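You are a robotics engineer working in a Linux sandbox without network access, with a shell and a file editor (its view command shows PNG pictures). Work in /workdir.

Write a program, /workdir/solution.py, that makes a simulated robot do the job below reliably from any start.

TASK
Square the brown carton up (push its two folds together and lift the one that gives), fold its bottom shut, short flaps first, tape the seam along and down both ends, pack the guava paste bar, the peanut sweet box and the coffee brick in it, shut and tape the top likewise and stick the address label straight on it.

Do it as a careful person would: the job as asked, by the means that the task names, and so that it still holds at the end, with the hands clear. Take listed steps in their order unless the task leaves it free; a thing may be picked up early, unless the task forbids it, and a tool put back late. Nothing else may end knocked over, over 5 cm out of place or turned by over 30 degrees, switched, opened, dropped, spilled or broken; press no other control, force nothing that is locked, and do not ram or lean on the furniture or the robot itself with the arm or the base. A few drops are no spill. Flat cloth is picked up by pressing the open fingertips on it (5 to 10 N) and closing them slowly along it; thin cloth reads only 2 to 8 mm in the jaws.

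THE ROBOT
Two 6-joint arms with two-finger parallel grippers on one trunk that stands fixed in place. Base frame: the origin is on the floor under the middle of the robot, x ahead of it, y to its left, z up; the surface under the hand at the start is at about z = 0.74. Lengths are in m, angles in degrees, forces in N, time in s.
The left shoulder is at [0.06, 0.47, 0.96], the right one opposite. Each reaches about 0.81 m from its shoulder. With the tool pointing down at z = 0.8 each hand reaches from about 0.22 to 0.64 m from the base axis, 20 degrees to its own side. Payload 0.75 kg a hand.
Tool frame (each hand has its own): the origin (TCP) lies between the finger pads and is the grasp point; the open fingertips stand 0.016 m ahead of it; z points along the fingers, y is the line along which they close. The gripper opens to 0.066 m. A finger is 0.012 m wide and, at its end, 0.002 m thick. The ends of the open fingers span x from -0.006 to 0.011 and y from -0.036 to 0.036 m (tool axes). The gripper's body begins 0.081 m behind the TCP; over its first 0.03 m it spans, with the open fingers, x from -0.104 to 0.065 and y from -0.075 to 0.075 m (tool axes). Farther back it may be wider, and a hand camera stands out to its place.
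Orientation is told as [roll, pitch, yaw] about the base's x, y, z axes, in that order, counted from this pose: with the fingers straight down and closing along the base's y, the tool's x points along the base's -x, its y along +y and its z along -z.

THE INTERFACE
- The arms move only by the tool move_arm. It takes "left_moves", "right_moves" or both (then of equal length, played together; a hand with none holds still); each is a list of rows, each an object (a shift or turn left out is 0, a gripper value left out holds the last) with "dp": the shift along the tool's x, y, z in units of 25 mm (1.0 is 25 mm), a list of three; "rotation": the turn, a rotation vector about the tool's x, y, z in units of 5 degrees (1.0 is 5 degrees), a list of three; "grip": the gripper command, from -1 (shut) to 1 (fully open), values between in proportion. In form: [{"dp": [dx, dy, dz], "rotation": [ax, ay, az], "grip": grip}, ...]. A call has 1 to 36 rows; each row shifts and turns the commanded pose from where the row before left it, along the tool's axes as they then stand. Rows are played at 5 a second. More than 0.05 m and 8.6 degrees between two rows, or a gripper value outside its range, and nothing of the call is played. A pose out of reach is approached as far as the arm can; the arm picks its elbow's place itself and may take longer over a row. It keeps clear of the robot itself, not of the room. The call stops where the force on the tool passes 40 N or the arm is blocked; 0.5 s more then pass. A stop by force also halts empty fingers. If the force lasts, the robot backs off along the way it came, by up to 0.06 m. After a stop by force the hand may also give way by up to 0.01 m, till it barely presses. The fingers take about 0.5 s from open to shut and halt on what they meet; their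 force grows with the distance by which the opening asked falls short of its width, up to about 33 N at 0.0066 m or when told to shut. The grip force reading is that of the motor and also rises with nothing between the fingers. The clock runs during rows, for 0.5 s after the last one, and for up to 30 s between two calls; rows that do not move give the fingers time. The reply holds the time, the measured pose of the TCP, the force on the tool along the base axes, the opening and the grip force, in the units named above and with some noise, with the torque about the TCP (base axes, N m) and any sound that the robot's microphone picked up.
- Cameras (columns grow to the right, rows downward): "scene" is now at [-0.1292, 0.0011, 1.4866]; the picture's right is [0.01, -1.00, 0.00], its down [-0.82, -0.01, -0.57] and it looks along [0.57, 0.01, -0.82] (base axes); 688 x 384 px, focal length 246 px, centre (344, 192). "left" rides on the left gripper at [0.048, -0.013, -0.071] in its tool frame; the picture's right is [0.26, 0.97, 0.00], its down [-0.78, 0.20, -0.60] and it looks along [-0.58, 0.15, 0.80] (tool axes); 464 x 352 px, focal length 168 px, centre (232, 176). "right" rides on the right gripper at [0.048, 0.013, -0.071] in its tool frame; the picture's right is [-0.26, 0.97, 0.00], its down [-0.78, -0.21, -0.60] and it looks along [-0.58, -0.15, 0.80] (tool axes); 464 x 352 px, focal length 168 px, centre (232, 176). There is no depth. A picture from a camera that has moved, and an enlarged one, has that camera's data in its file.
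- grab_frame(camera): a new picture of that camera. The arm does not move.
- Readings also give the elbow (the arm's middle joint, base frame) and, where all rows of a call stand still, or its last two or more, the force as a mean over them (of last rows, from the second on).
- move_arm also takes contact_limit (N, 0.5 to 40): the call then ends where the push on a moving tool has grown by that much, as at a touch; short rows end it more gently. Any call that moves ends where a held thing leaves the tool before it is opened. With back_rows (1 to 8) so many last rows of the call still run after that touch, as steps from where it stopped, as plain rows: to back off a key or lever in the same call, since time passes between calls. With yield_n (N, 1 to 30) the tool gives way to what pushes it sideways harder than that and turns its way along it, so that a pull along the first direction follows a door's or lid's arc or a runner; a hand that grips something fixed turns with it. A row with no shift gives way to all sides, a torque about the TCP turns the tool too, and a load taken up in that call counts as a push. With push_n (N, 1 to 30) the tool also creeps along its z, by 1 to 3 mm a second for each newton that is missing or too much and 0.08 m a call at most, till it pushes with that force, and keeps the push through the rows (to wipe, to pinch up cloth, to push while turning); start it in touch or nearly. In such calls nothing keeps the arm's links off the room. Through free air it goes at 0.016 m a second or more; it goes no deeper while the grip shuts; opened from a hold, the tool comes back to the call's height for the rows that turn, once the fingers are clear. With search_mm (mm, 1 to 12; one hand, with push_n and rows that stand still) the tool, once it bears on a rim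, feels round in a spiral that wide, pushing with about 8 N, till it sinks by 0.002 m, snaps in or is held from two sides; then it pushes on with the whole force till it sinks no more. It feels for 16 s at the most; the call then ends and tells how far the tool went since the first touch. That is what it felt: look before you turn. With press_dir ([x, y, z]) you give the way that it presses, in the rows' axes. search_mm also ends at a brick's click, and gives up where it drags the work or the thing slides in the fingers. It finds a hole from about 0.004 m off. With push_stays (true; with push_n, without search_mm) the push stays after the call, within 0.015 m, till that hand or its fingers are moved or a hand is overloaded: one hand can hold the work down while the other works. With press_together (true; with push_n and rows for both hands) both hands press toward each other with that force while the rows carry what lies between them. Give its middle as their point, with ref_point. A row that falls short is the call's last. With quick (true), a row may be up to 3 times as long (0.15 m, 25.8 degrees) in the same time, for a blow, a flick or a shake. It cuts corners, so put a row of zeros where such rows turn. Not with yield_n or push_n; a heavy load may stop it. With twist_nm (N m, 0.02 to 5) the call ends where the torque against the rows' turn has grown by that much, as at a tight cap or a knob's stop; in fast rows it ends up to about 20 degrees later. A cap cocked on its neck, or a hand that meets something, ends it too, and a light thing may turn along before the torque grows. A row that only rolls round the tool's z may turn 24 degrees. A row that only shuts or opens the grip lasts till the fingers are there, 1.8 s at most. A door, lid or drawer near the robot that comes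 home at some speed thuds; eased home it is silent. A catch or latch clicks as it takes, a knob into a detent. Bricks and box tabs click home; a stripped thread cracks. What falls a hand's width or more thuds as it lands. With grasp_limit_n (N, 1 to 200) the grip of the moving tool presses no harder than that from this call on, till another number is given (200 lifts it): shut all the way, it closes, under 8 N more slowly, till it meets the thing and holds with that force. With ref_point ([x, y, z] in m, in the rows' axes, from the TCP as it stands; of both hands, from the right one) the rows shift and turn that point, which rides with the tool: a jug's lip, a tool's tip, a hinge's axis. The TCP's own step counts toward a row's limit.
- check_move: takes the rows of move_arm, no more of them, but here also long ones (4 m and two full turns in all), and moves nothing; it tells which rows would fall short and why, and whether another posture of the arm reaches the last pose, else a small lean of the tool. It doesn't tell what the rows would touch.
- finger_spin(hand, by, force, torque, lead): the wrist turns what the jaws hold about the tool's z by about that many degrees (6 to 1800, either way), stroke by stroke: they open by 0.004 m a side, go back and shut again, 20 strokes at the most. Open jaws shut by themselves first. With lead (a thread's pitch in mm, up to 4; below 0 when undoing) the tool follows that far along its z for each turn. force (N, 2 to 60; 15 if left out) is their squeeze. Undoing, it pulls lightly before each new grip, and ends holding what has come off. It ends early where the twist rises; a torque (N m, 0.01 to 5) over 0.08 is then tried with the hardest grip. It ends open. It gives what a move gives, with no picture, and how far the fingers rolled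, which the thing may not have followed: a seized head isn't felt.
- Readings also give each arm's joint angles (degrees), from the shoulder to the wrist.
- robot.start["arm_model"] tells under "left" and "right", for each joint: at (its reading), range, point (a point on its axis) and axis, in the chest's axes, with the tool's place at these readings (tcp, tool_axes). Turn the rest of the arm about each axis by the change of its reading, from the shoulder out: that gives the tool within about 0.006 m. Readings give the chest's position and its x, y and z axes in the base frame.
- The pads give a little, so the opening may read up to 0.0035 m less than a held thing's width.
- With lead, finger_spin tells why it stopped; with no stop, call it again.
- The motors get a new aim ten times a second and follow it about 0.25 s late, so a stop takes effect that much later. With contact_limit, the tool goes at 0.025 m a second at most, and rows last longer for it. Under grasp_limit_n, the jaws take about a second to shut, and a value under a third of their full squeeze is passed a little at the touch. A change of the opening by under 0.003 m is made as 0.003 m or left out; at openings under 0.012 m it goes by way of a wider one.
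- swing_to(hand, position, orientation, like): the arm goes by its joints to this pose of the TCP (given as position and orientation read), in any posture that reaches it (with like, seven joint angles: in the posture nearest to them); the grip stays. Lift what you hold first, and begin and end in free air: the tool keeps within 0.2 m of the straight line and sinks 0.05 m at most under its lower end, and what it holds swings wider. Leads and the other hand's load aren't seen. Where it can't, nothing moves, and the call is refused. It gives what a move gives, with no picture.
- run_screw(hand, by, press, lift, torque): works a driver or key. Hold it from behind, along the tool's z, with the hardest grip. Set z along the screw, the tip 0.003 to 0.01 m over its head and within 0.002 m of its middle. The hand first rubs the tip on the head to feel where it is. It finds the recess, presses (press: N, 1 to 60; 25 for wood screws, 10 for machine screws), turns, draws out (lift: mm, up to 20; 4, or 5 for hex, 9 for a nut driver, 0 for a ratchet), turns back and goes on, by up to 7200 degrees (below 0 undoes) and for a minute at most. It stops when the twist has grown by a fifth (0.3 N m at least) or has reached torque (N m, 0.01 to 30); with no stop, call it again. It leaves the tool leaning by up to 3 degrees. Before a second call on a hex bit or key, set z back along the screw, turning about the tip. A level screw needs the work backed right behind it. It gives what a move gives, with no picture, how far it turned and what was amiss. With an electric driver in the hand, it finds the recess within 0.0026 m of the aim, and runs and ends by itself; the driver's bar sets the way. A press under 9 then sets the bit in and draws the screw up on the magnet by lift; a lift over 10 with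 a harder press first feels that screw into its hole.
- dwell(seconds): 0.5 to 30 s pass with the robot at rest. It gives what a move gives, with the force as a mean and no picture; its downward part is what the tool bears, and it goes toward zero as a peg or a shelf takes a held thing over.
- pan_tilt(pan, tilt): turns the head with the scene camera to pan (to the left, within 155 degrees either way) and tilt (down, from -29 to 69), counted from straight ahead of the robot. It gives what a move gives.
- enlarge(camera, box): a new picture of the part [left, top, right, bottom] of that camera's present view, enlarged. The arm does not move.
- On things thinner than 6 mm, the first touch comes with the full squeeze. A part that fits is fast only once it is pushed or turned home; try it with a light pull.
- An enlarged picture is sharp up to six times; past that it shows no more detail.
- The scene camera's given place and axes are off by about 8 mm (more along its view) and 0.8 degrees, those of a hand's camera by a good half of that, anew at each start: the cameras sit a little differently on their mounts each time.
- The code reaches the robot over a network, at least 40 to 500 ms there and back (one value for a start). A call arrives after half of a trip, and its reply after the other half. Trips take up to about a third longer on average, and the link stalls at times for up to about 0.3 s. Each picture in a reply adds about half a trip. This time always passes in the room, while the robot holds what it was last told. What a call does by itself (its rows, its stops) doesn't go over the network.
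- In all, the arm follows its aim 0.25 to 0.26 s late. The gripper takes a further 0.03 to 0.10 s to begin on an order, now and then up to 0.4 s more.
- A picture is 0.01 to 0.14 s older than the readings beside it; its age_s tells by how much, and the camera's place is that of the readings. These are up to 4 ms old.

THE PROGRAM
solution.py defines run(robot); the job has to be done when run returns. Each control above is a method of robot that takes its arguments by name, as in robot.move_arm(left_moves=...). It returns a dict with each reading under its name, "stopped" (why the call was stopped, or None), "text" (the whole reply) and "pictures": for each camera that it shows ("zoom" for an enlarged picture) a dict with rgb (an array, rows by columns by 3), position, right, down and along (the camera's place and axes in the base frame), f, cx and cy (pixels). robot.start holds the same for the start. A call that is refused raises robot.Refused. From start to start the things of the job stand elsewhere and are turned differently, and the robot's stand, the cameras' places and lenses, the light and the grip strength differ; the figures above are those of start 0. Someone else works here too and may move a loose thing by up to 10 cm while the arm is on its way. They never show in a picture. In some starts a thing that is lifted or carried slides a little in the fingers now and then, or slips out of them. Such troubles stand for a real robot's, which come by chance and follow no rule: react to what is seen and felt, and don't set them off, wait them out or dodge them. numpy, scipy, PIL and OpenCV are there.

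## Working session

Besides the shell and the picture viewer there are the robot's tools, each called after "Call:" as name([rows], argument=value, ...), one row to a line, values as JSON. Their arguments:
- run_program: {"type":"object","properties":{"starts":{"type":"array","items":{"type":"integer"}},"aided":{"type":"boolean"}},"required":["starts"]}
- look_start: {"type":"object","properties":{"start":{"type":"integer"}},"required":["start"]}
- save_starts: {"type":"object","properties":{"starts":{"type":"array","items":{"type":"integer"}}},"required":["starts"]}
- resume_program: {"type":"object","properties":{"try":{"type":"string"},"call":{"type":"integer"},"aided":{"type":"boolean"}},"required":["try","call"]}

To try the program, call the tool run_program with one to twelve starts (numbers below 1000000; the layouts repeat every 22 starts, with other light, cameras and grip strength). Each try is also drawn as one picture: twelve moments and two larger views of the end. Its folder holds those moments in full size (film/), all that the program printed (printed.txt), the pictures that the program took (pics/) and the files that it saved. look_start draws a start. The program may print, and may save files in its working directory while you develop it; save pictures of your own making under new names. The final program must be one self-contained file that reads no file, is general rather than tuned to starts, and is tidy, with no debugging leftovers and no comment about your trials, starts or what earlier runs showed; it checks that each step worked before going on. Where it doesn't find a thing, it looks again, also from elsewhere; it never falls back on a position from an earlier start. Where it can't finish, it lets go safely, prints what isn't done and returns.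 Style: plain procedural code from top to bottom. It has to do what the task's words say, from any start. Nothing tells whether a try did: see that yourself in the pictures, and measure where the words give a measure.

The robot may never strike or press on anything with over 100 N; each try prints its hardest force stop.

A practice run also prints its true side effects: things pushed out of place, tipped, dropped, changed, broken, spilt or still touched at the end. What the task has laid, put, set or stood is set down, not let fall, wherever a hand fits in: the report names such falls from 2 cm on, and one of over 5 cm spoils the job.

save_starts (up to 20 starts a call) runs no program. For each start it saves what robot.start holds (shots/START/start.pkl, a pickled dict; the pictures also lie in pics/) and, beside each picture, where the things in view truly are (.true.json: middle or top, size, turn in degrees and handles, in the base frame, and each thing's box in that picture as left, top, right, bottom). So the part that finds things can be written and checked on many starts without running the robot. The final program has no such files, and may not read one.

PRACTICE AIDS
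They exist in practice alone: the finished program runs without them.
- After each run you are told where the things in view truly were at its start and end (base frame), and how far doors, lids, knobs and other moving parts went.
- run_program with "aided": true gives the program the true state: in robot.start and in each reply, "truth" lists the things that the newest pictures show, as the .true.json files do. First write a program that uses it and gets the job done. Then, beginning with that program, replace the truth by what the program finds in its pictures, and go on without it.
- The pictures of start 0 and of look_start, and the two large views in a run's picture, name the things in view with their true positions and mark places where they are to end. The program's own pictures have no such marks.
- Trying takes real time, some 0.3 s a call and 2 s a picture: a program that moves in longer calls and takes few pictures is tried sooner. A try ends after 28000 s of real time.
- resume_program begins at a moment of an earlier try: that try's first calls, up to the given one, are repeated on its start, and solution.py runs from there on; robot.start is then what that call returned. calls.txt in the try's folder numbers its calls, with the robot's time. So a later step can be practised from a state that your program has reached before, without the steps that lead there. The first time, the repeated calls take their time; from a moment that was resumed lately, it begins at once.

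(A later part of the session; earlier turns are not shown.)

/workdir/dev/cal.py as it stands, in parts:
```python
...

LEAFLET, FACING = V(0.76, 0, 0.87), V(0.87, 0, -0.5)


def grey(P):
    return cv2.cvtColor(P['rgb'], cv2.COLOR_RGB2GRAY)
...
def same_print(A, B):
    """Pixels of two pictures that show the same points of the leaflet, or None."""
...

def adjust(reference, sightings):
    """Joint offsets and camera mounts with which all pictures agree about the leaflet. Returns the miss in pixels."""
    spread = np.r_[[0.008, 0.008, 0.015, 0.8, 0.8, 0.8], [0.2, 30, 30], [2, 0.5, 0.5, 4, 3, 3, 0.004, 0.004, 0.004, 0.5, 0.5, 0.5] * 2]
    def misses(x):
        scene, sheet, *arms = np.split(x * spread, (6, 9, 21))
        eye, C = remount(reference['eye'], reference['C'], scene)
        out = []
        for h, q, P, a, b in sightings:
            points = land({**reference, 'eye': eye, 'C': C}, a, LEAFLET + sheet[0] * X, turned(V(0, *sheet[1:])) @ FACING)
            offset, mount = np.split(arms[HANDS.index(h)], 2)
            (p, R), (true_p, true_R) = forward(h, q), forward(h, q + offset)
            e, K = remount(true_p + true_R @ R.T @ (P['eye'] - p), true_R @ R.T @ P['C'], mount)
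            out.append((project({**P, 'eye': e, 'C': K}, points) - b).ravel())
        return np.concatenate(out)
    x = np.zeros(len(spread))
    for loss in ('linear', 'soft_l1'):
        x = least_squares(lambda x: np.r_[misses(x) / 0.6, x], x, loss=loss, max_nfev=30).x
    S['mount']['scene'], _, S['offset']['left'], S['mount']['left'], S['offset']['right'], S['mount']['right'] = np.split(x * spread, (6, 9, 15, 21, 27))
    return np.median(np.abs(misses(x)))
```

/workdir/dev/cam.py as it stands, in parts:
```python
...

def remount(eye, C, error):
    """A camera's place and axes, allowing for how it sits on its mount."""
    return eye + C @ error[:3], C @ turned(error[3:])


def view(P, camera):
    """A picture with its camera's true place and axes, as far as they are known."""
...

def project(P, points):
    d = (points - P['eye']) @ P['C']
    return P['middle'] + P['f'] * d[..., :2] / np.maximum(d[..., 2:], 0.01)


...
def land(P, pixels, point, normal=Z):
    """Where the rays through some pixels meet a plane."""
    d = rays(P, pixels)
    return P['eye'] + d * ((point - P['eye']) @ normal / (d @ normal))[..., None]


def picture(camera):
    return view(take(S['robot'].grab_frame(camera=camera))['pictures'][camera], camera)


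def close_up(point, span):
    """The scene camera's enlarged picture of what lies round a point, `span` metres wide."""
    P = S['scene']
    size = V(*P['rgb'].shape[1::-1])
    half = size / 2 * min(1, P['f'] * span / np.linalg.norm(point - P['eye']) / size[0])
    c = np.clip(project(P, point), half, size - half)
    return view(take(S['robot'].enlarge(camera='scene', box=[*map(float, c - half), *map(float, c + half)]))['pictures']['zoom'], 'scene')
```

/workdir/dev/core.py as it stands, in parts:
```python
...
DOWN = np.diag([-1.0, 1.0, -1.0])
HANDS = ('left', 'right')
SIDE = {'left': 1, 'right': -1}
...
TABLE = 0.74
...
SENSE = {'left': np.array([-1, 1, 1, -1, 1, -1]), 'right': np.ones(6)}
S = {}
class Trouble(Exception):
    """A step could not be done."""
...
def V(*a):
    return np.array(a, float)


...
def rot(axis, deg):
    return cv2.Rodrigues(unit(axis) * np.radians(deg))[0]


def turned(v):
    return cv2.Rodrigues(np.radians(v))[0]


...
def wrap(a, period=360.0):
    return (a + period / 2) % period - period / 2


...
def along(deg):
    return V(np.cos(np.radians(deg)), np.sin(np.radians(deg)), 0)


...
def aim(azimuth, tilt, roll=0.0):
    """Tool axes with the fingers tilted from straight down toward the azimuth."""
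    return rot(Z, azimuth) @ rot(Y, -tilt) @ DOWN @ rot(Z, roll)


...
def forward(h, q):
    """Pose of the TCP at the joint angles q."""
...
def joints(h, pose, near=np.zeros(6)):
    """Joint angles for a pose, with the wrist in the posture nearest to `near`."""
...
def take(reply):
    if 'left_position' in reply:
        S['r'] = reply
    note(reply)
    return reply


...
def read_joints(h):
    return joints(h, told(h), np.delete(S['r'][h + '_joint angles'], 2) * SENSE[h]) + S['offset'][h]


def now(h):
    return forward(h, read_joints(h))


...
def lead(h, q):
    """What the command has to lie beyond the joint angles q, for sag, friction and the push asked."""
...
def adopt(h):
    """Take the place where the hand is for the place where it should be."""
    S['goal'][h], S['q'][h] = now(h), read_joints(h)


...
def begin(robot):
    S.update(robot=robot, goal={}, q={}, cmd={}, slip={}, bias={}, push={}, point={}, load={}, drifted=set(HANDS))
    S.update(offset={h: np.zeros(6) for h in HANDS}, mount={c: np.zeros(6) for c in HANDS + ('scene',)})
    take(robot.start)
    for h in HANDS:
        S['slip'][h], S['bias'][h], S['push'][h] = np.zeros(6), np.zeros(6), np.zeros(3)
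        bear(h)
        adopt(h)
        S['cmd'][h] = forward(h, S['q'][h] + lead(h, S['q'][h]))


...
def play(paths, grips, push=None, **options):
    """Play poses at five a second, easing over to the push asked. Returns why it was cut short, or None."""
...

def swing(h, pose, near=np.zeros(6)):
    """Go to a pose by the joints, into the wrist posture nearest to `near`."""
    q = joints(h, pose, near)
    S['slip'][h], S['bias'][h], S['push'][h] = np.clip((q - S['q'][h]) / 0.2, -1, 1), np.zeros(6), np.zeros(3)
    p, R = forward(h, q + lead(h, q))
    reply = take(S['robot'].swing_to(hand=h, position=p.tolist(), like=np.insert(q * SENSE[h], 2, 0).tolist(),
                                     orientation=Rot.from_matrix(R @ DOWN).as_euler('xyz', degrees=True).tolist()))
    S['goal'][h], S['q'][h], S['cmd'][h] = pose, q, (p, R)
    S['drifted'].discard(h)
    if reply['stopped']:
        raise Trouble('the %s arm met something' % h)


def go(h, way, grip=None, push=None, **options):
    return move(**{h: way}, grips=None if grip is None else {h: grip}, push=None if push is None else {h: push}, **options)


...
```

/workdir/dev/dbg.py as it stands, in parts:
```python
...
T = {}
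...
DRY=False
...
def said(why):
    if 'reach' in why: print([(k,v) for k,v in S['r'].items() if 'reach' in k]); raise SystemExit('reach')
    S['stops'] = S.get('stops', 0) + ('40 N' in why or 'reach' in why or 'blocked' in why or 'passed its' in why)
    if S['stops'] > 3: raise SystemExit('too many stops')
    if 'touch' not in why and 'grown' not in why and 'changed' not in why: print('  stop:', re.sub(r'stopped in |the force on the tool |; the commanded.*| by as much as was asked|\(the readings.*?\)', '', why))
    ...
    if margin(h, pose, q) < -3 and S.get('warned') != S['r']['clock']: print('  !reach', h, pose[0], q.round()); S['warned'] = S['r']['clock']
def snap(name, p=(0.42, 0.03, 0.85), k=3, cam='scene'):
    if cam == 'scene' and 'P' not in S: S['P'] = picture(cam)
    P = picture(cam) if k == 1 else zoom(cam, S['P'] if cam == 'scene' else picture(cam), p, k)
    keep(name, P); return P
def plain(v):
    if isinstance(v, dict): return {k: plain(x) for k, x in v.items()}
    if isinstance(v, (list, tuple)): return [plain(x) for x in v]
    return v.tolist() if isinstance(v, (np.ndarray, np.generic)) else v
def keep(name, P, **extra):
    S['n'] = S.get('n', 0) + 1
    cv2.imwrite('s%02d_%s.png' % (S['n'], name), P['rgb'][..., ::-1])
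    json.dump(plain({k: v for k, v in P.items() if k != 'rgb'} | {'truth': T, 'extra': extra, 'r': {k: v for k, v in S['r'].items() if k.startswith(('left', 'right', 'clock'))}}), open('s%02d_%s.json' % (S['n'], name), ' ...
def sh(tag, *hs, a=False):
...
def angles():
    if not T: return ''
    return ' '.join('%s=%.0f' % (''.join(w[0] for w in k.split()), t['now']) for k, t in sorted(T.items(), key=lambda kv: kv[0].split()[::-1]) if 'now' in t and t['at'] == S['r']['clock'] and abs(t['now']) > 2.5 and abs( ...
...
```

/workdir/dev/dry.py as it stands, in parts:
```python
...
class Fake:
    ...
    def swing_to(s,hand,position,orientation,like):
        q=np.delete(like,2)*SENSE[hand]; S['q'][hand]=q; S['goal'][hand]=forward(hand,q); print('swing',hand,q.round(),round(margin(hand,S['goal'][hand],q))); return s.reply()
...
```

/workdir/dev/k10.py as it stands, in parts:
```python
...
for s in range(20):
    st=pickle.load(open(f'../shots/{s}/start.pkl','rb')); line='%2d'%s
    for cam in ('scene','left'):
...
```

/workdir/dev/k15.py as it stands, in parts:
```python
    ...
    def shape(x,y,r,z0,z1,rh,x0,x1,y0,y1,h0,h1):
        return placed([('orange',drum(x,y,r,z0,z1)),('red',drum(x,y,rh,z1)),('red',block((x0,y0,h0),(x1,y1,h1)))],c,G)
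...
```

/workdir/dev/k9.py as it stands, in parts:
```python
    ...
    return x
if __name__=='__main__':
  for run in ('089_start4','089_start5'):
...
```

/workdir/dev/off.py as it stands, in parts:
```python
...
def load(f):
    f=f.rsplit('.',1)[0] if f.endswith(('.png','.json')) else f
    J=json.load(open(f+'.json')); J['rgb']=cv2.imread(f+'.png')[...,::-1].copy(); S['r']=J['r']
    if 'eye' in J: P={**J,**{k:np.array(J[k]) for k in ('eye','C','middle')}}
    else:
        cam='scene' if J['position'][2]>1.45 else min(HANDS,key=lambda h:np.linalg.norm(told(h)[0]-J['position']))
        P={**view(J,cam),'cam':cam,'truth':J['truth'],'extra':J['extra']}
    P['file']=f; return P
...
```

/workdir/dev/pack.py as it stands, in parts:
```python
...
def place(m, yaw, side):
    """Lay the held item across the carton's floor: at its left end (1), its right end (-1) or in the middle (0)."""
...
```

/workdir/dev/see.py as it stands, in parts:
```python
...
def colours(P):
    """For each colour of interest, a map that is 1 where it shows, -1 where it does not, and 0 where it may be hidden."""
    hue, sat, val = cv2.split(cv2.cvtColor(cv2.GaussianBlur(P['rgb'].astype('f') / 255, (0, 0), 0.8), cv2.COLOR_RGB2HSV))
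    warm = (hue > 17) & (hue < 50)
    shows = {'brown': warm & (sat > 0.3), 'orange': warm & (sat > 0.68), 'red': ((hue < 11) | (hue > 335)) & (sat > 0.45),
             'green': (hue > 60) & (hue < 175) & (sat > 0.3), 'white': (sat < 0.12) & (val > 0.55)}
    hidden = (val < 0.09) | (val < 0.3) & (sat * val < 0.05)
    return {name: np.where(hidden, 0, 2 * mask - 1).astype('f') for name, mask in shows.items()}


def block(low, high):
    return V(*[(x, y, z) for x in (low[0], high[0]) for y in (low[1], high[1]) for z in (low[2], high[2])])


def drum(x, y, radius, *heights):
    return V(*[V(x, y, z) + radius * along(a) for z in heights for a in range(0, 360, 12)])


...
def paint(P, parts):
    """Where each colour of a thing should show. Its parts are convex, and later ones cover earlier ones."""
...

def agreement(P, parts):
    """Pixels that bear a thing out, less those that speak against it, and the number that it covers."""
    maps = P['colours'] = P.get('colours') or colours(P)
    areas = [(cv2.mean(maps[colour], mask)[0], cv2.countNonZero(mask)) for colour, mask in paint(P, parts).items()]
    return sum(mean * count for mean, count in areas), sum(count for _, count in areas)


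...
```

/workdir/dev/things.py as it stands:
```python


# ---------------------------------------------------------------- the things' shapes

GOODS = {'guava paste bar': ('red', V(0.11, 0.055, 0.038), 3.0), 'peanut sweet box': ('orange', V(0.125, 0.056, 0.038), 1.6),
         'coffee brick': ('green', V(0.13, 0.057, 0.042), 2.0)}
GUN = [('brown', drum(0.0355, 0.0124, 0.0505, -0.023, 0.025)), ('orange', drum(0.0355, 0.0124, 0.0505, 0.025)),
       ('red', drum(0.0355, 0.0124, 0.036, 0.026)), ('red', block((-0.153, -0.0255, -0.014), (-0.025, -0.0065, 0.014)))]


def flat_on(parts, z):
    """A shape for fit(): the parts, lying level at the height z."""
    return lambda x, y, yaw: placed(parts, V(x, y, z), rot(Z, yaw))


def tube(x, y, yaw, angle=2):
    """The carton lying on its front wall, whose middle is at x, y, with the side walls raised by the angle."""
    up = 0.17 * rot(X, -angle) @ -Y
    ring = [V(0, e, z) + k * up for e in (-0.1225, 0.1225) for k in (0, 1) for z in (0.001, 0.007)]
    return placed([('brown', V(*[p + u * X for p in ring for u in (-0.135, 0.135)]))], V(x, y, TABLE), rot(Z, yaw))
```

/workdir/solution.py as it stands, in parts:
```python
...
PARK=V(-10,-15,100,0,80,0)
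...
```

```bash
cd /workdir/dev && python3 - <<'EOF'
s=open('cam.py').read()
s=s[:s.index('def close_up')]+'''def close_up(point, span, camera='scene'):
    """An enlarged picture of what lies round a point, about `span` metres wide."""
    P, pose = S['whole'][camera]
    if camera in HANDS:
        p, R = now(camera)
        point = pose[0] + pose[1] @ R.T @ (point - p)
    size = V(*P['rgb'].shape[1::-1])
    half = size / 2 * min(1, P['f'] * span / np.linalg.norm(point - P['eye']) / size[0])
    c = np.clip(project(P, point), half, size - half)
    return view(take(S['robot'].enlarge(camera=camera, box=[*map(float, c - half), *map(float, c + half)]))['pictures']['zoom'], camera)
'''
s=s.replace('''def picture(camera):
    return view(take(S['robot'].grab_frame(camera=camera))['pictures'][camera], camera)
''','''def picture(camera):
    P = view(take(S['robot'].grab_frame(camera=camera))['pictures'][camera], camera)
    S['whole'][camera] = P, now(camera) if camera in HANDS else None
    return P
''')
open('cam.py','w').write(s)

s=open('core.py').read()
s=s.replace("load={}, drifted","load={}, whole={}, drifted")
s=s.replace("S = {}\n","PARK = (-10, -15, 100, 0, 80, 0)\nS = {}\n")
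a=s.index('def swing'); b=s.index('def go(')
s=s[:a]+'''def glide(goal, **options):
    """Move the arms evenly to these joint angles."""
    rows = 1 + int(max(np.abs((q - S['q'][h]) / (6, 6, 7, 9, 9, 12)).max() for h, q in goal.items()))
    return play({h: [forward(h, S['q'][h] + (q - S['q'][h]) * (k + 1) / rows) for k in range(rows)] for h, q in goal.items()}, {}, **options)


def swing(h, pose, near=np.zeros(6), detour=True):
    """Go to a pose by the joints, into the wrist posture nearest to `near`."""
    q = joints(h, pose, near)
    S['slip'][h], S['bias'][h], S['push'][h] = np.clip((q - S['q'][h]) / 0.2, -1, 1), np.zeros(6), np.zeros(3)
    p, R = forward(h, q + lead(h, q))
    try:
        reply = take(S['robot'].swing_to(hand=h, position=p.tolist(), like=np.insert(q * SENSE[h], 2, 0).tolist(),
                                         orientation=Rot.from_matrix(R @ DOWN).as_euler('xyz', degrees=True).tolist()))
    except S['robot'].Refused:
        if not detour:
            raise Trouble('the %s arm finds no way' % h)
        said('swing refused')
        half = (q + S['q'][h]) / 2 + V(0, -8, -5, 0, 0, 0)
        swing(h, forward(h, half), half, False)
        return swing(h, pose, q, False)
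    S['goal'][h], S['q'][h], S['cmd'][h] = pose, q, (p, R)
    S['drifted'].discard(h)
    if reply['stopped']:
        raise Trouble('the %s arm met something' % h)


def park(*hands):
    """Take the hands up and aside, out of the scene camera's way."""
    for h in hands:
        swing(h, forward(h, PARK * SENSE[h]))


'''+s[b:]
open('core.py','w').write(s)

s=open('cal.py').read()
s=s.replace("FACING = V(0.76, 0, 0.87), V(0.87, 0, -0.5)\n","""FACING = V(0.76, 0, 0.87), V(0.87, 0, -0.5)
VIEWS = [(-5, -5, 135, 100, 50, -20), (-5, 5, 130, 90, 70, -130), (45, 20, 55, -25, 85, -135), (55, -10, 125, -70, 50, -100),
         (55, -10, 125, -80, 35, -30), (52, 20, 110, -90, 50, 115), (35, 15, 50, 20, 75, 135)]
""")
s+='''

def calibrate():
    """Look at the leaflet from several postures, to learn where the hands and cameras truly are."""
    take(S['robot'].pan_tilt(pan=0, tilt=45))
    park(*HANDS)
    for camera in S['mount']:
        picture(camera)
    reference, sightings = close_up(LEAFLET, 0.76), []
    for q in VIEWS:
        if glide({h: q * SENSE[h] for h in HANDS}):
            raise Trouble('an arm met something')
        take(S['robot'].dwell(seconds=0.5))
        for h in HANDS:
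            P = close_up(LEAFLET, 0.7, h)
            pair = same_print(reference, P)
            if pair:
                sightings.append((h, read_joints(h), P, *pair))
    glide({h: PARK * SENSE[h] for h in HANDS})
    if len(sightings) < 6 or adjust(reference, sightings) > 0.6:
        raise Trouble('the cameras do not agree about the leaflet')
    park(*HANDS); tell('calibrated',len(sightings),S['offset'],{k:v*([1000]*3+[1]*3) for k,v in S['mount'].items()})
'''
open('cal.py','w').write(s)

s=open('see.py').read()
a=s.index('    warm ='); b=s.index('def block')
s=s[:a]+'''    warm = (hue > 17) & (hue < 50)
    shows = {'brown': warm & (sat > 0.3) & (sat <= 0.7), 'orange': warm & (sat > 0.7), 'white': (sat < 0.12) & (val > 0.55),
             'red': ((hue < 11) | (hue > 335)) & (sat > 0.45), 'green': (hue > 60) & (hue < 175) & (sat > 0.3)}
    hidden = (val < 0.09) | (val < 0.45) & (sat * val < 0.05)
    maps = {name: np.where(hidden, 0, 2 * mask - 1).astype('f') for name, mask in shows.items()}
    maps['brown'][shows['orange'] | shows['red'] | shows['green']] = 0
    return maps


'''+s[b:]
a=s.index('def agreement')
s=s[:a]+'''def maps(P):
    if 'maps' not in P:
        P['maps'] = colours(P)
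    return P['maps']


def support(P, parts):
    """Pixels that bear a thing out, less those that speak against it."""
    return sum(cv2.mean(maps(P)[colour], mask)[0] * cv2.countNonZero(mask) for colour, mask in paint(P, parts).items())


def shares(pictures, parts):
    """How much of a thing is in sight, and how much of that has the thing's colour."""
    values = np.concatenate([maps(P)[colour][mask > 0] for P in pictures for colour, mask in paint(P, parts).items()])
    return np.count_nonzero(values) / (len(values) + 1), np.sum(values > 0) / (np.count_nonzero(values) + 1)


def fit(pictures, shape, guess, steps, trust=0.0):
    """The figures with which a shape covers its colours best; `trust` holds them to the guess."""
    def misfit(x):
        return trust * x @ x - sum(support(P, shape(*(guess + x * steps))) for P in pictures)
    x = np.zeros(len(steps))
    for size in (1, -0.4, 0.15):
        simplex = x + size * np.eye(len(x) + 1, len(x), -1)
        x = minimize(misfit, x, method='Nelder-Mead', options={'initial_simplex': simplex, 'xatol': 0.01, 'fatol': 5}).x
    return guess + x * steps


def patches(P, colour, z):
    """The places of the largest patches of a colour, taken to lie at the height z."""
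    mask = cv2.morphologyEx((maps(P)[colour] > 0).astype(np.uint8), cv2.MORPH_CLOSE, np.ones((5, 5)))
    _, _, stats, middles = cv2.connectedComponentsWithStats(mask)
    return [land(P, middles[k], z * Z) for k in 1 + np.argsort(-stats[1:, 4])[:6] if stats[k, 4] > 60]
'''
open('see.py','w').write(s)

s=open('things.py').read()
a=s.index('GUN ='); b=s.index('\n\n\ndef flat_on')
s=s[:a]+'''GUN = [('orange', drum(0.0355, 0.011, 0.052, 0.025)), ('red', drum(0.0355, 0.011, 0.036, 0.026)),
       ('red', block((-0.153, -0.0268, -0.014), (-0.025, -0.0078, 0.014)))]
LABEL = [('white', block((-0.057, -0.038, 0), (0.057, 0.038, 0)))]
INVERTED, UPRIGHT = 0.187, 0.1025'''+s[b:]
s+='''

def carton(rim, short, long):
    """The parts of the standing carton, with its upper flaps bent in by these angles."""
    parts = [block((-0.0885, -0.1235, 0), (0.0885, 0.1235, rim))]
    for s in (1, -1):
        parts.append(block((-0.082, -0.002, 0), (0.082, 0.002, 0.085)) @ rot(X, s * short).T + V(0, s * 0.1215, rim - 0.003))
        parts.append(block((-0.002, -0.118, 0), (0.002, 0.118, 0.085)) @ rot(Y, -s * long).T + V(s * 0.0865, 0, rim))
    return [('brown', points) for points in parts]
'''
open('things.py','w').write(s)

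s=open('dbg.py').read()
a=s.index('def snap'); b=s.index('def plain')
s=s[:a]+'''def tell(*a): print('  ',*a)
def snap(name, p=(0.42, 0.0, 0.85), span=0.8, cam='scene'):
    if DRY: return
    if cam not in S['whole']: picture(cam)
    P = picture(cam) if (span is None or cam!='scene' and span==0.8) else close_up(V(*p), span, cam)
    keep(name, P); return P
def preset(k):
    """calibration of start 4 or 5, for resumed experiments"""
    o,m=CAL[k]
    for h in HANDS: S['offset'][h]=V(*o[h]); adopt(h)
    for c in m: S['mount'][c]=V(*m[c])
    picture('scene')
CAL=%r
'''%{k:tuple({n:v.round(4).tolist() for n,v in d.items()} for d in __import__('pickle').load(open(f'cal_start{k}.pkl','rb'))) for k in (4,5)}+s[b:]
s=s.replace("if k != 'rgb'}","if k not in ('rgb','maps')}").replace("{'truth': T, 'extra': extra,","{'truth': T, 'extra': extra, 'cal': [S['offset'],S['mount']],")
open('dbg.py','w').write(s)
EOF
cat > e40.py <<'EOF'
def main(robot):
    calibrate()
    for name,p,span in (('all',(0.5,0,0.76),1.5),('goods',(0.5,0.35,0.76),0.8),('carton',(0.43,0.03,0.76),0.8),('gun',(0.5,-0.38,0.78),0.7)): snap(name,p,span)
    print(S['r']['clock'])
EOF
cat > mk.sh <<'EOF'
#!/bin/bash
cd /workdir/dev; cat core.py cam.py see.py cal.py things.py dbg.py "$@" > ../solution.py; python3 -m py_compile ../solution.py
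EOF
chmod +x mk.sh; ./mk.sh e40.py; cat > /tmp/c.py <<'EOF'
exec(open('/workdir/solution.py').read())
Q=[V(*q) for q in [PARK]+VIEWS+[PARK]]
for a,b in zip(Q,Q[1:]):
    P=[]
    for t in np.linspace(0,1,20):
        p,R=forward('right',a+(b-a)*t); P+=[p+R@V(*x) for x in ((0,0,0.016),(-0.12,0.03,-0.08),(-0.12,-0.03,-0.08),(0.0,0.08,-0.08),(0.0,-0.08,-0.08),(0.07,0,-0.08),(0,0,-0.2))]
    P=np.array(P); print(b,P.min(0).round(2),P.max(0).round(2))
EOF
python3 /tmp/c.py
```

```text
[ -5.  -5. 135. 100.  50. -20.] [ 0.3  -0.6   0.96] [ 0.51 -0.33  1.29]
[  -5.    5.  130.   90.   70. -130.] [ 0.32 -0.5   0.94] [ 0.51 -0.3   1.13]
[  45.   20.   55.  -25.   85. -135.] [ 0.31 -0.5   0.94] [ 0.51 -0.08  1.3 ]
[  55.  -10.  125.  -70.   50. -100.] [ 0.22 -0.32  0.97] [ 0.5  -0.08  1.3 ]
[ 55. -10. 125. -80.  35. -30.] [ 0.22 -0.32  0.97] [ 0.41 -0.11  1.14]
[ 52.  20. 110. -90.  50. 115.] [ 0.22 -0.27  0.92] [ 0.5  -0.07  1.14]
[ 35.  15.  50.  20.  75. 135.] [ 0.3  -0.3   0.92] [ 0.53 -0.09  1.36]
[-10. -15. 100.   0.  80.   0.] [ 0.3  -0.6   1.08] [ 0.54 -0.1   1.36]
```

Call:
run_program(starts=[5,2,10], aided=true)

```text
start 5: the program ran to its end; ended at 57 s after 42 calls; force stops 0; side effects: none; picture: runs/090_start5/film.png
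truly, at the start (base frame, m): brown carton middle [0.386, 0.149, 0.742], turned -90.0 degrees; guava paste bar middle [0.328, 0.419, 0.759], turned 126.0 degrees; brown carton inside top [0.342, 0.149, 0.828], turned -90.0 degrees; peanut sweet box middle [0.555, 0.333, 0.759], turned -58.0 degrees; coffee brick middle [0.679, 0.294, 0.761], turned -110.0 degrees; address label middle [0.41, -0.486, 0.815], turned -89.0 degrees; brown carton left wall middle [0.386, 0.184, 0.749], turned to 2.0 degrees (shut 90.0, open 0.0); brown carton left top flap middle [0.476, 0.185, 0.749], turned to 0.0 degrees (shut 90.0, open 0.0); brown carton left bottom flap middle [0.296, 0.184, 0.749], turned to 0.0 degrees (shut 90.0, open 0.0); brown carton back bottom flap middle [0.293, -0.021, 0.752], turned to 0.0 degrees (shut 90.0, open 0.0); brown carton front top flap middle [0.48, 0.149, 0.742], turned to 0.0 degrees (shut 90.0, open 0.0); brown carton back wall middle [0.387, -0.021, 0.752], turned to 178.0 degrees (shut 90.0, open 0.0); brown carton front bottom flap middle [0.293, 0.148, 0.742], turned to 0.0 degrees (shut 90.0, open 0.0); brown carton back top flap middle [0.481, -0.02, 0.752], turned to 0.0 degrees (shut 90.0, open 0.0)
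truly, at the end (base frame, m): guava paste bar middle [0.328, 0.419, 0.759], turned 126.0 degrees; brown carton inside top [0.342, 0.149, 0.828], turned -90.0 degrees; peanut sweet box middle [0.555, 0.333, 0.759], turned -58.0 degrees; coffee brick middle [0.679, 0.294, 0.761], turned -110.0 degrees; address label middle [0.41, -0.486, 0.815], turned -89.0 degrees; label feeder middle [0.436, -0.485, 0.777], turned -89.0 degrees; red tape gun middle [0.495, -0.309, 0.769], turned -5.0 degrees
truly, parts that move: brown carton left wall turns from 90 (shut) to 0 (open) degrees: 2 at the start, 2 to 2 on the way, 2 at the end; brown carton left top flap turns from 90 (shut) to 0 (open) degrees: 0 at the start, 0 to 0 on the way, 0 at the end; brown carton left bottom flap turns from 90 (shut) to 0 (open) degrees: 0 at the start, 0 to 0 on the way, 0 at the end; brown carton back bottom flap turns from 90 (shut) to 0 (open) degrees: 0 at the start, 0 to 0 on the way, 0 at the end; brown carton front top flap turns from 90 (shut) to 0 (open) degrees: 0 at the start, 0 to 0 on the way, 0 at the end; brown carton back wall turns from 90 (shut) to 0 (open) degrees: 178 at the start, 178 to 178 on the way, 178 at the end; brown carton front bottom flap turns from 90 (shut) to 0 (open) degrees: 0 at the start, 0 to 0 on the way, 0 at the end; brown carton back top flap turns from 90 (shut) to 0 (open) degrees: 0 at the start, 0 to 0 on the way, 0 at the end
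   calibrated 14 {'left': array([ 1.3965, -0.2145,  0.1698, -2.5988,  0.4127,  1.3547]), 'right': array([-1.1028,  0.0512, -0.2753,  4.1317, -0.6409, -2.3533])} {'left': array([-4.5789, -2.3597, -7.3223,  0.1248, -0.087 ,  0.0325]), 'right': array([ 0.6831, -3.2318, -2.6848,  0.2401, -0.0949, -0.0449]), 'scene': array([ 6.8143, -2.0588, -1.5397,  0.3835, -0.6281, -0.731 ])}
56.7

start 2: the program ran to its end; ended at 68 s after 42 calls; force stops 0; side effects: none; picture: runs/090_start2/film.png
truly, at the start (base frame, m): brown carton middle [0.357, 0.129, 0.742], turned -83.0 degrees; guava paste bar middle [0.324, 0.401, 0.759], turned 149.0 degrees; brown carton inside top [0.313, 0.124, 0.828], turned -83.0 degrees; peanut sweet box middle [0.45, 0.343, 0.759], turned -88.0 degrees; coffee brick middle [0.685, 0.3, 0.761], turned 19.0 degrees; address label middle [0.424, -0.438, 0.815], turned -117.0 degrees; brown carton back wall middle [0.378, -0.039, 0.752], turned to 178.0 degrees (shut 90.0, open 0.0); brown carton back bottom flap middle [0.285, -0.05, 0.752], turned to 0.0 degrees (shut 90.0, open 0.0); brown carton back top flap middle [0.471, -0.028, 0.752], turned to 0.0 degrees (shut 90.0, open 0.0); brown carton front bottom flap middle [0.264, 0.118, 0.742], turned to 0.0 degrees (shut 90.0, open 0.0); brown carton left wall middle [0.353, 0.164, 0.749], turned to 2.0 degrees (shut 90.0, open 0.0); brown carton left bottom flap middle [0.264, 0.153, 0.749], turned to 0.0 degrees (shut 90.0, open 0.0); brown carton front top flap middle [0.451, 0.141, 0.742], turned to 0.0 degrees (shut 90.0, open 0.0); brown carton left top flap middle [0.442, 0.175, 0.749], turned to 0.0 degrees (shut 90.0, open 0.0); red tape gun middle [0.434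, -0.256, 0.769], turned -5.0 degrees; leaflet middle [0.74, -0.115, 0.873], turned -94.0 degrees
truly, at the end (base frame, m): guava paste bar middle [0.324, 0.401, 0.759], turned 149.0 degrees; brown carton inside top [0.313, 0.124, 0.828], turned -83.0 degrees; peanut sweet box middle [0.45, 0.343, 0.759], turned -88.0 degrees; coffee brick middle [0.685, 0.3, 0.761], turned 19.0 degrees; address label middle [0.424, -0.438, 0.815], turned -117.0 degrees; label feeder middle [0.447, -0.449, 0.777], turned -117.0 degrees; red tape gun middle [0.434, -0.256, 0.769], turned -5.0 degrees
truly, parts that move: brown carton back wall turns from 90 (shut) to 0 (open) degrees: 178 at the start, 178 to 178 on the way, 178 at the end; brown carton back bottom flap turns from 90 (shut) to 0 (open) degrees: 0 at the start, 0 to 0 on the way, 0 at the end; brown carton back top flap turns from 90 (shut) to 0 (open) degrees: 0 at the start, 0 to 0 on the way, 0 at the end; brown carton front bottom flap turns from 90 (shut) to 0 (open) degrees: 0 at the start, 0 to 0 on the way, 0 at the end; brown carton left wall turns from 90 (shut) to 0 (open) degrees: 2 at the start, 2 to 2 on the way, 2 at the end; brown carton left bottom flap turns from 90 (shut) to 0 (open) degrees: 0 at the start, 0 to 0 on the way, 0 at the end; brown carton front top flap turns from 90 (shut) to 0 (open) degrees: 0 at the start, 0 to 0 on the way, 0 at the end; brown carton left top flap turns from 90 (shut) to 0 (open) degrees: 0 at the start, 0 to 0 on the way, 0 at the end
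   calibrated 14 {'left': array([-0.4613,  0.3188,  0.0188,  2.2072,  0.6526,  3.3194]), 'right': array([ 0.0468,  0.4759, -0.3775,  0.5451,  0.3401, -0.1923])} {'left': array([ 2.455 ,  7.3714, -3.8592,  0.3404,  0.0447,  0.4236]), 'right': array([ 1.608 ,  1.9896, -5.0394,  0.1273,  0.1463,  0.0107]), 'scene': array([ 2.2291,  6.0746,  6.1939, -0.1765,  0.2737,  0.3489])}
66.2

start 10: the program ran to its end; ended at 68 s after 42 calls; force stops 0; side effects: none; picture: runs/090_start10/film.png
truly, at the start (base frame, m): brown carton middle [0.367, 0.118, 0.742], turned -64.0 degrees; guava paste bar middle [0.294, 0.388, 0.759], turned 45.0 degrees; brown carton inside top [0.327, 0.099, 0.828], turned -64.0 degrees; peanut sweet box middle [0.406, 0.364, 0.759], turned -98.0 degrees; coffee brick middle [0.606, 0.372, 0.761], turned 27.0 degrees; address label middle [0.601, -0.431, 0.815], turned -90.0 degrees; brown carton back bottom flap middle [0.359, -0.075, 0.752], turned to 0.0 degrees (shut 90.0, open 0.0); brown carton front bottom flap middle [0.283, 0.077, 0.742], turned to 0.0 degrees (shut 90.0, open 0.0); brown carton left bottom flap middle [0.271, 0.11, 0.749], turned to 0.0 degrees (shut 90.0, open 0.0); brown carton back wall middle [0.443, -0.034, 0.752], turned to 178.0 degrees (shut 90.0, open 0.0); brown carton left wall middle [0.351, 0.15, 0.749], turned to 2.0 degrees (shut 90.0, open 0.0); brown carton left top flap middle [0.432, 0.19, 0.749], turned to 0.0 degrees (shut 90.0, open 0.0); brown carton front top flap middle [0.451, 0.16, 0.742], turned to 0.0 degrees (shut 90.0, open 0.0); brown carton back top flap middle [0.527, 0.008, 0.752], turned to 0.0 degrees (shut 90.0, open 0.0); red tape gun middle [0.383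, -0.267, 0.769], turned -6.0 degrees
truly, at the end (base frame, m): guava paste bar middle [0.294, 0.388, 0.759], turned 45.0 degrees; brown carton inside top [0.327, 0.099, 0.828], turned -64.0 degrees; peanut sweet box middle [0.406, 0.364, 0.759], turned -98.0 degrees; coffee brick middle [0.606, 0.372, 0.761], turned 27.0 degrees; address label middle [0.601, -0.431, 0.815], turned -90.0 degrees; label feeder middle [0.627, -0.432, 0.777], turned -90.0 degrees; red tape gun middle [0.383, -0.267, 0.769], turned -6.0 degrees
truly, parts that move: brown carton back bottom flap turns from 90 (shut) to 0 (open) degrees: 0 at the start, 0 to 0 on the way, 0 at the end; brown carton front bottom flap turns from 90 (shut) to 0 (open) degrees: 0 at the start, 0 to 0 on the way, 0 at the end; brown carton left bottom flap turns from 90 (shut) to 0 (open) degrees: 0 at the start, 0 to 0 on the way, 0 at the end; brown carton back wall turns from 90 (shut) to 0 (open) degrees: 178 at the start, 178 to 178 on the way, 178 at the end; brown carton left wall turns from 90 (shut) to 0 (open) degrees: 2 at the start, 2 to 2 on the way, 2 at the end; brown carton left top flap turns from 90 (shut) to 0 (open) degrees: 0 at the start, 0 to 0 on the way, 0 at the end; brown carton front top flap turns from 90 (shut) to 0 (open) degrees: 0 at the start, 0 to 0 on the way, 0 at the end; brown carton back top flap turns from 90 (shut) to 0 (open) degrees: 0 at the start, 0 to 0 on the way, 0 at the end
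   calibrated 14 {'left': array([-0.7081, -0.0054, -0.1904,  0.6185, -1.9689,  4.5337]), 'right': array([-0.3513, -0.2263,  0.4269, -0.0916, -0.951 , -1.9028])} {'left': array([ 0.0546,  2.6472, -3.4266,  0.5019,  0.2434,  0.1574]), 'right': array([-1.1765,  1.173 , -6.8113,  0.0619,  0.0054, -0.0412]), 'scene': array([ 3.2789,  9.3537, 12.5244, -0.5338, -0.7277, -0.0391])}
65.9
```

```bash
cd /workdir/dev && python3 - <<'EOF'
s=open('see.py').read()
s=s.replace("'red': ((hue < 11) | (hue > 335))","'red': ((hue < 10) | (hue > 335))")
s=s.replace('''    maps = {name: np.where(hidden, 0, 2 * mask - 1).astype('f') for name, mask in shows.items()}
    maps['brown'][shows['orange'] | shows['red'] | shows['green']] = 0
    return maps
''','''    result = {name: np.where(cv2.morphologyEx(mask.astype(np.uint8), cv2.MORPH_CLOSE, np.ones((7, 7))), 1.0, -1.0) for name, mask in shows.items()}
    result['brown'][shows['orange'] | shows['red'] | shows['green']] = 0
    return {name: (values * ~hidden).astype('f') for name, values in result.items()}
''')
s=s[:s.index('def patches')]+'''def search(P, shape, yaws, side=0):
    """The best place and turn for a thing in a picture, trying each patch of its colour on that side of the table."""
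    colour, points = shape(0, 0, 0)[-1]
    middle = points.mean(0)
    _, _, stats, patches = cv2.connectedComponentsWithStats((maps(P)[colour] > 0).astype(np.uint8))
    spots = [p for p in land(P, patches[1:][stats[1:, 4] > 40], middle) if 0.2 < p[0] < 0.85 and abs(p[1]) < 0.65 and side * p[1] >= 0]
    guesses = [V(*(p - rot(Z, yaw) @ middle)[:2], yaw) for p in spots for yaw in yaws]
    if not guesses:
        return None
    return fit([P], shape, max(guesses, key=lambda g: support(P, shape(*g))), V(0.015, 0.015, 10))
'''
open('see.py','w').write(s)
s=open('things.py').read()
s+='''

def ware(name):
    colour, size, _ = GOODS[name]
    return flat_on([(colour, block(-size / 2, size / 2))], TABLE + size[2] / 2)
'''
open('things.py','w').write(s)
EOF
cat > k18.py <<'EOF'
exec(open('off.py').read())
def things(T):
    out={}
    if 'inside' in T: y=T['inside']['yaw']+90; c=V(*T['inside']['top'])+0.045*along(y); out['carton']=(tube,range(-45,46,10),0,V(c[0],c[1],y),360)
    for k in GOODS:
        if k in T: out[k]=(ware(k),range(0,180,15),1,V(*T[k]['centre'][:2],T[k]['yaw']),180)
    k='red tape gun'
    if k in T: out['gun']=(flat_on(GUN,0.769),range(-180,180,10),-1,V(*T[k]['centre'][:2],T[k]['yaw']),360)
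    k='address label'
    if k in T: out['label']=(flat_on(LABEL,0.815),range(-90,90,15),-1,V(*T[k]['centre'][:2],T[k]['yaw']+90),180)
    return out
def report(tag,Ps,T):
    line=tag
    for k,(shape,yaws,side,g,per) in things(T).items():
        x=search(Ps[0],shape,yaws,side)
        if x is None: line+=' |%s none'%k[:3]; continue
        P=Ps[0]
        if len(Ps)>1: P=Ps[2 if k=='carton' else 1 if side>0 else 3]; x=fit([P],shape,x,V(.005,.005,3))
        line+=' |%s %3.0f %3.0f %4.1f (%2.0f %2.0f)'%(k[:3],*(1000*(x-g)[:2]),wrap(x[2]-g[2],per),*(100*V(*shares([P],shape(*x)))))
    print(line)
if __name__=='__main__':
  for run in ('090_start5','090_start2','090_start10'):
    Ps=[load(f) for f in sorted(glob.glob(f'../runs/{run}/s0*.png'))]; report(run,Ps,Ps[-1]['truth'])
  for s in range(20):
    st=pickle.load(open(f'../shots/{s}/start.pkl','rb')); tr=json.load(open(f'../shots/{s}/pics/000_scene.true.json')); tr=tr if isinstance(tr,list) else tr['things']
    report('%2d'%s,[view(st['pictures']['scene'],'scene')],{t['name'].replace('brown carton ',''):t for t in tr})
EOF
time python3 k18.py
```

```text
090_start5 |car   0   0  1.2 (99 97) |gua  -2  -1  1.9 (99 93) |pea   1   5  0.7 (98 90) |cof   1   5 -1.6 (98 89) |gun   6   2 -0.2 (100 98) |lab   7   2  0.3 (99 100)
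090_start2 |car  -6   2  0.9 (98 98) |gua  -7  -0  1.0 (98 95) |pea  -6   1  0.8 (96 92) |cof  -6   2  0.2 (89 95) |gun  -3   2 -0.0 (100 98) |lab  -1   4  0.4 (97 100)
090_start10 |car   4  -4  1.0 (97 99) |gua   7  -5 -0.5 (99 95) |pea   6  -5 -1.3 (97 93) |cof   9  -3 -0.7 (93 98) |gun   3  -3 -1.0 (100 98) |lab   2  -3 -0.2 (99 99)
 0 |car   3  11  1.0 (99 94) |gua  -2  11  7.6 (100 86) |pea  -1  13 -1.5 (96 70) |cof   7  20  2.8 (100 79) |gun  -0  15  0.4 (100 82) |lab -16  34 56.5 (28 91)
 1 |car   2  -3  0.3 (98 95) |gua   3   6 -2.8 (100 85) |pea   0   2 -15.0 (93 80) |cof   5   6  5.4 (100 80) |lab  -3   2 -2.3 (98 97)
 2 |car  -0   9  1.1 (98 99) |gua   1  13  0.4 (100 89) |pea  -0   8  5.7 (95 80) |cof  10  18  0.9 (98 81) |gun  11   6  0.7 (100 91) |lab 193 298 -67.2 (62 73)
 3 |car   7  -0 -0.8 (100 96) |gua  14   8 -5.5 (100 84) |pea  11   3 -12.2 (96 77) |cof  19   5  1.4 (100 82) |gun   9  -7 -2.2 (94 83) |lab 173 349 55.1 (23 74)
 4 |car -12 -11  0.7 (99 98) |gua -13  -6 -3.1 (99 86) |pea  -9  -5 -10.8 (98 80) |cof -13  -7  5.4 (97 88) |gun  -8 -17  0.6 (100 89) |lab  -4 -22  1.3 (100 100)
 5 |car  -8   2  0.5 (99 92) |gua  -2  -1  1.6 (100 85) |pea  -3  -7 13.0 (96 69) |cof  -9  -2 -10.3 (98 79) |lab -26 -11 -80.2 (29 92)
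 6 |car   9   7  0.7 (95 95) |gua   5  16 -4.4 (100 86) |pea   3  10 -0.7 (96 61) |cof  11  18 -2.7 (98 89) |gun   9   7  0.6 (100 87) |lab  10   3 -1.5 (86 99)
 7 |car   1 -13 -0.3 (98 93) |gua  -0  -7 -3.6 (100 82) |pea  -3  -2 -10.9 (98 71) |cof  -1  -5  1.6 (98 85) |gun -13  -3 -1.5 (100 79) |lab  -8  13 18.2 (49 95)
 8 |car  -7 -15 -0.3 (99 97) |gua  -4  -6 -7.3 (98 88) |pea   0  -7 10.1 (94 76) |cof -10 -12 -5.6 (98 82) |gun -10 -12  0.9 (100 82) |lab  -6 -15 -2.2 (92 98)
 9 |car  20 -15  0.0 (99 98) |gua  23  -1  0.9 (100 87) |pea  18  -4  9.8 (97 74) |cof  30  -5  4.2 (87 81) |gun  16 -17  0.3 (100 87) |lab  15 -21 -1.7 (100 100)
10 |car  25 -15  1.1 (98 100) |gua  27  -4 -2.4 (100 94) |pea  20 -10 -1.0 (92 78) |cof  36  -4  1.2 (99 86) |gun  25 -22 -1.3 (100 86) |lab  60 210  6.6 (97 83)
11 |car   4 -14  0.8 (100 93) |gua  -0  -8  1.6 (100 84) |pea   3 -11 -3.4 (98 73) |cof   2  -3  2.8 (97 83) |gun   3  -4  0.9 (99 75) |lab  -6  -2 -0.9 (60 95)
12 |car  13   5 -0.9 (100 97) |gua  10  15  4.4 (100 87) |pea  23  16 -9.8 (98 73) |cof  23  19 -4.9 (94 93) |lab -16 -24 69.5 (13 89)
13 |car  -2   2  0.2 (98 90) |gua  -9  -3 -9.3 (100 77) |pea   6  -5  0.4 (94 57) |cof -10  -4 -0.5 (99 80) |gun -18   7  2.1 (100 74) |lab none
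14 |car   0 -19 -0.2 (99 93) |gua   0 -13  8.2 (100 81) |pea  -5 -16 -13.2 (98 72) |cof   1 -11 -9.9 (100 79) |gun -10 -11 -0.8 (98 74) |lab  -1 -13 -0.8 (100 99)
15 |car  19 -10  0.5 (99 93) |gua  23  -5 -3.5 (100 78) |pea  23  -3 -8.7 (100 62) |cof  26  -6 -8.0 (100 73) |gun  17  -5 -0.9 (100 79) |lab  15  -6 -1.7 (86 99)
16 |car  25  -5  0.2 (99 97) |gua  25   2  5.7 (100 84) |pea  34   7 -12.8 (98 73) |cof  31   2  2.3 (100 89) |gun  22 -15 -0.8 (100 81) |lab none
17 |car  13 -24  1.0 (97 98) |gua  14 -15 -6.1 (100 84) |pea  18 -15 10.5 (97 68) |cof  19 -15  5.1 (64 82) |gun  18 -20 -0.2 (100 88) |lab  11 -20  2.4 (68 95)
18 |car  -7  -0  1.0 (99 98) |gua   2  10  7.9 (100 82) |pea  24  14 25.4 (49 85) |cof   2   9  0.0 (99 89) |gun   3  -0  1.1 (100 87) |lab   5  -5  0.9 (100 100)
19 |car  -7 -12  0.1 (98 94) |gua  -2  -6  4.4 (100 83) |pea  -3  -9 -13.1 (98 76) |cof  -5 -11  3.8 (100 79) |gun  -8  -5  1.4 (100 83) |lab 179 342 38.8 (22 94)
real	0m7.859s
user	0m7.575s
sys	0m0.249s
```

```bash
cd /workdir/dev && python3 - <<'EOF'
s=open('cam.py').read()
a=s.index('def remount'); b=s.index('def project')
s=s[:a]+'''def posed(P, offset, mount):
    """The picture with its camera's true place and axes, given the joints' offsets and the cameras' seats on their mounts."""
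    camera, q, eye, C = P['told']
    eye, C = eye + C @ mount[camera][:3], C @ turned(mount[camera][3:])
    if camera in HANDS:
        (p, R), (true_p, true_R) = forward(camera, q), forward(camera, q + offset[camera])
        eye, C = true_p + true_R @ R.T @ (eye - p), true_R @ R.T @ C
    return {**P, 'eye': eye, 'C': C}


def view(P, camera):
    q = read_joints(camera) - S['offset'][camera] if camera in HANDS else None
    return posed({'rgb': np.ascontiguousarray(P['rgb']), 'f': P['f'], 'middle': V(P['cx'], P['cy']) - 0.5,
                  'told': (camera, q, V(*P['position']), np.stack([P['right'], P['down'], P['along']], 1))}, S['offset'], S['mount'])


'''+s[b:]
open('cam.py','w').write(s)

s=open('cal.py').read()
s=s[:s.index('def adjust')]+'''def adjust(sightings):
    """Find the joint offsets and camera seats with which all pictures agree. Returns the miss in pixels.

    A sighting is two pictures, the same points' pixels in both, and the points' height (None: on the leaflet)."""
    spread = np.r_[[0.008, 0.008, 0.015, 0.8, 0.8, 0.8], [0.2, 30, 30], [2, 0.5, 0.5, 4, 3, 3, 0.004, 0.004, 0.006, 0.5, 0.5, 0.5] * 2]
    def unpack(x):
        scene, sheet, *arms = np.split(x * spread, (6, 9, 15, 21, 27))
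        return sheet, dict(zip(HANDS, arms[::2])), dict(zip(HANDS, arms[1::2]), scene=scene)
    def misses(x):
        sheet, *errors = unpack(x)
        out = []
        for A, B, a, b, height in sightings:
            plane = (height * Z, Z) if height else (LEAFLET + sheet[0] * X, turned(V(0, *sheet[1:])) @ FACING)
            miss = project(posed(B, *errors), land(posed(A, *errors), a, *plane)) - b
            out.append(miss.ravel() * (1.5 if height else 4 / np.sqrt(len(a))))
        return np.concatenate(out)
    x = np.zeros(len(spread))
    for loss in ('linear', 'soft_l1'):
        x = least_squares(lambda x: np.r_[misses(x), x], x, loss=loss, max_nfev=30).x
    _, S['offset'], S['mount'] = unpack(x)
    return np.median(np.abs(misses(x)))


def leaflet_sightings():
    reference, sightings = close_up(LEAFLET, 0.76), []
    for q in VIEWS + [PARK]:
        if glide({h: q * SENSE[h] for h in HANDS}):
            raise Trouble('an arm met something')
        take(S['robot'].dwell(seconds=0.5))
        for P in [close_up(LEAFLET, 0.7, h) for h in HANDS if q != PARK]:
            pair = same_print(reference, P)
            if pair:
                sightings.append((reference, P, *pair, None))
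    return sightings


def overhead(h, x, y):
    """A picture of the table from the hand's camera, high above that place."""
    swing(h, (V(x, y, 1.05), aim(0, 0)))
    take(S['robot'].dwell(seconds=0.5))
    return picture(h)


def calibrate():
    """Learn where the hands and cameras truly are: from the leaflet, and from the things on the table."""
    take(S['robot'].pan_tilt(pan=0, tilt=45))
    park(*HANDS)
    for camera in S['mount']:
        picture(camera)
    sightings = leaflet_sightings()
    if len(sightings) < 6 or adjust(sightings) > 0.5:
        raise Trouble('the cameras do not agree about the leaflet')
    D={'s':sightings,'scene':[close_up(V(*p),span) for p,span in (((0.5,0,0.76),1.5),((0.5,0.35,0.76),0.8),((0.43,0.03,0.76),0.8),((0.5,-0.38,0.78),0.7))],'hand':[]}
    for h in HANDS:
        for x,y in ((0.36,0.12),(0.36,0.35),(0.48,0.45),(0.3,0.55)): D['hand'].append(overhead(h,x,SIDE[h]*y))
        park(h)
    import pickle; D['T']=T; pickle.dump(D,open('cal.pkl','wb'))
'''
open('cal.py','w').write(s)
open('e40.py','w').write('def main(robot):\n    calibrate()\n')
EOF
./mk.sh e40.py
```

```text
(no output)
```

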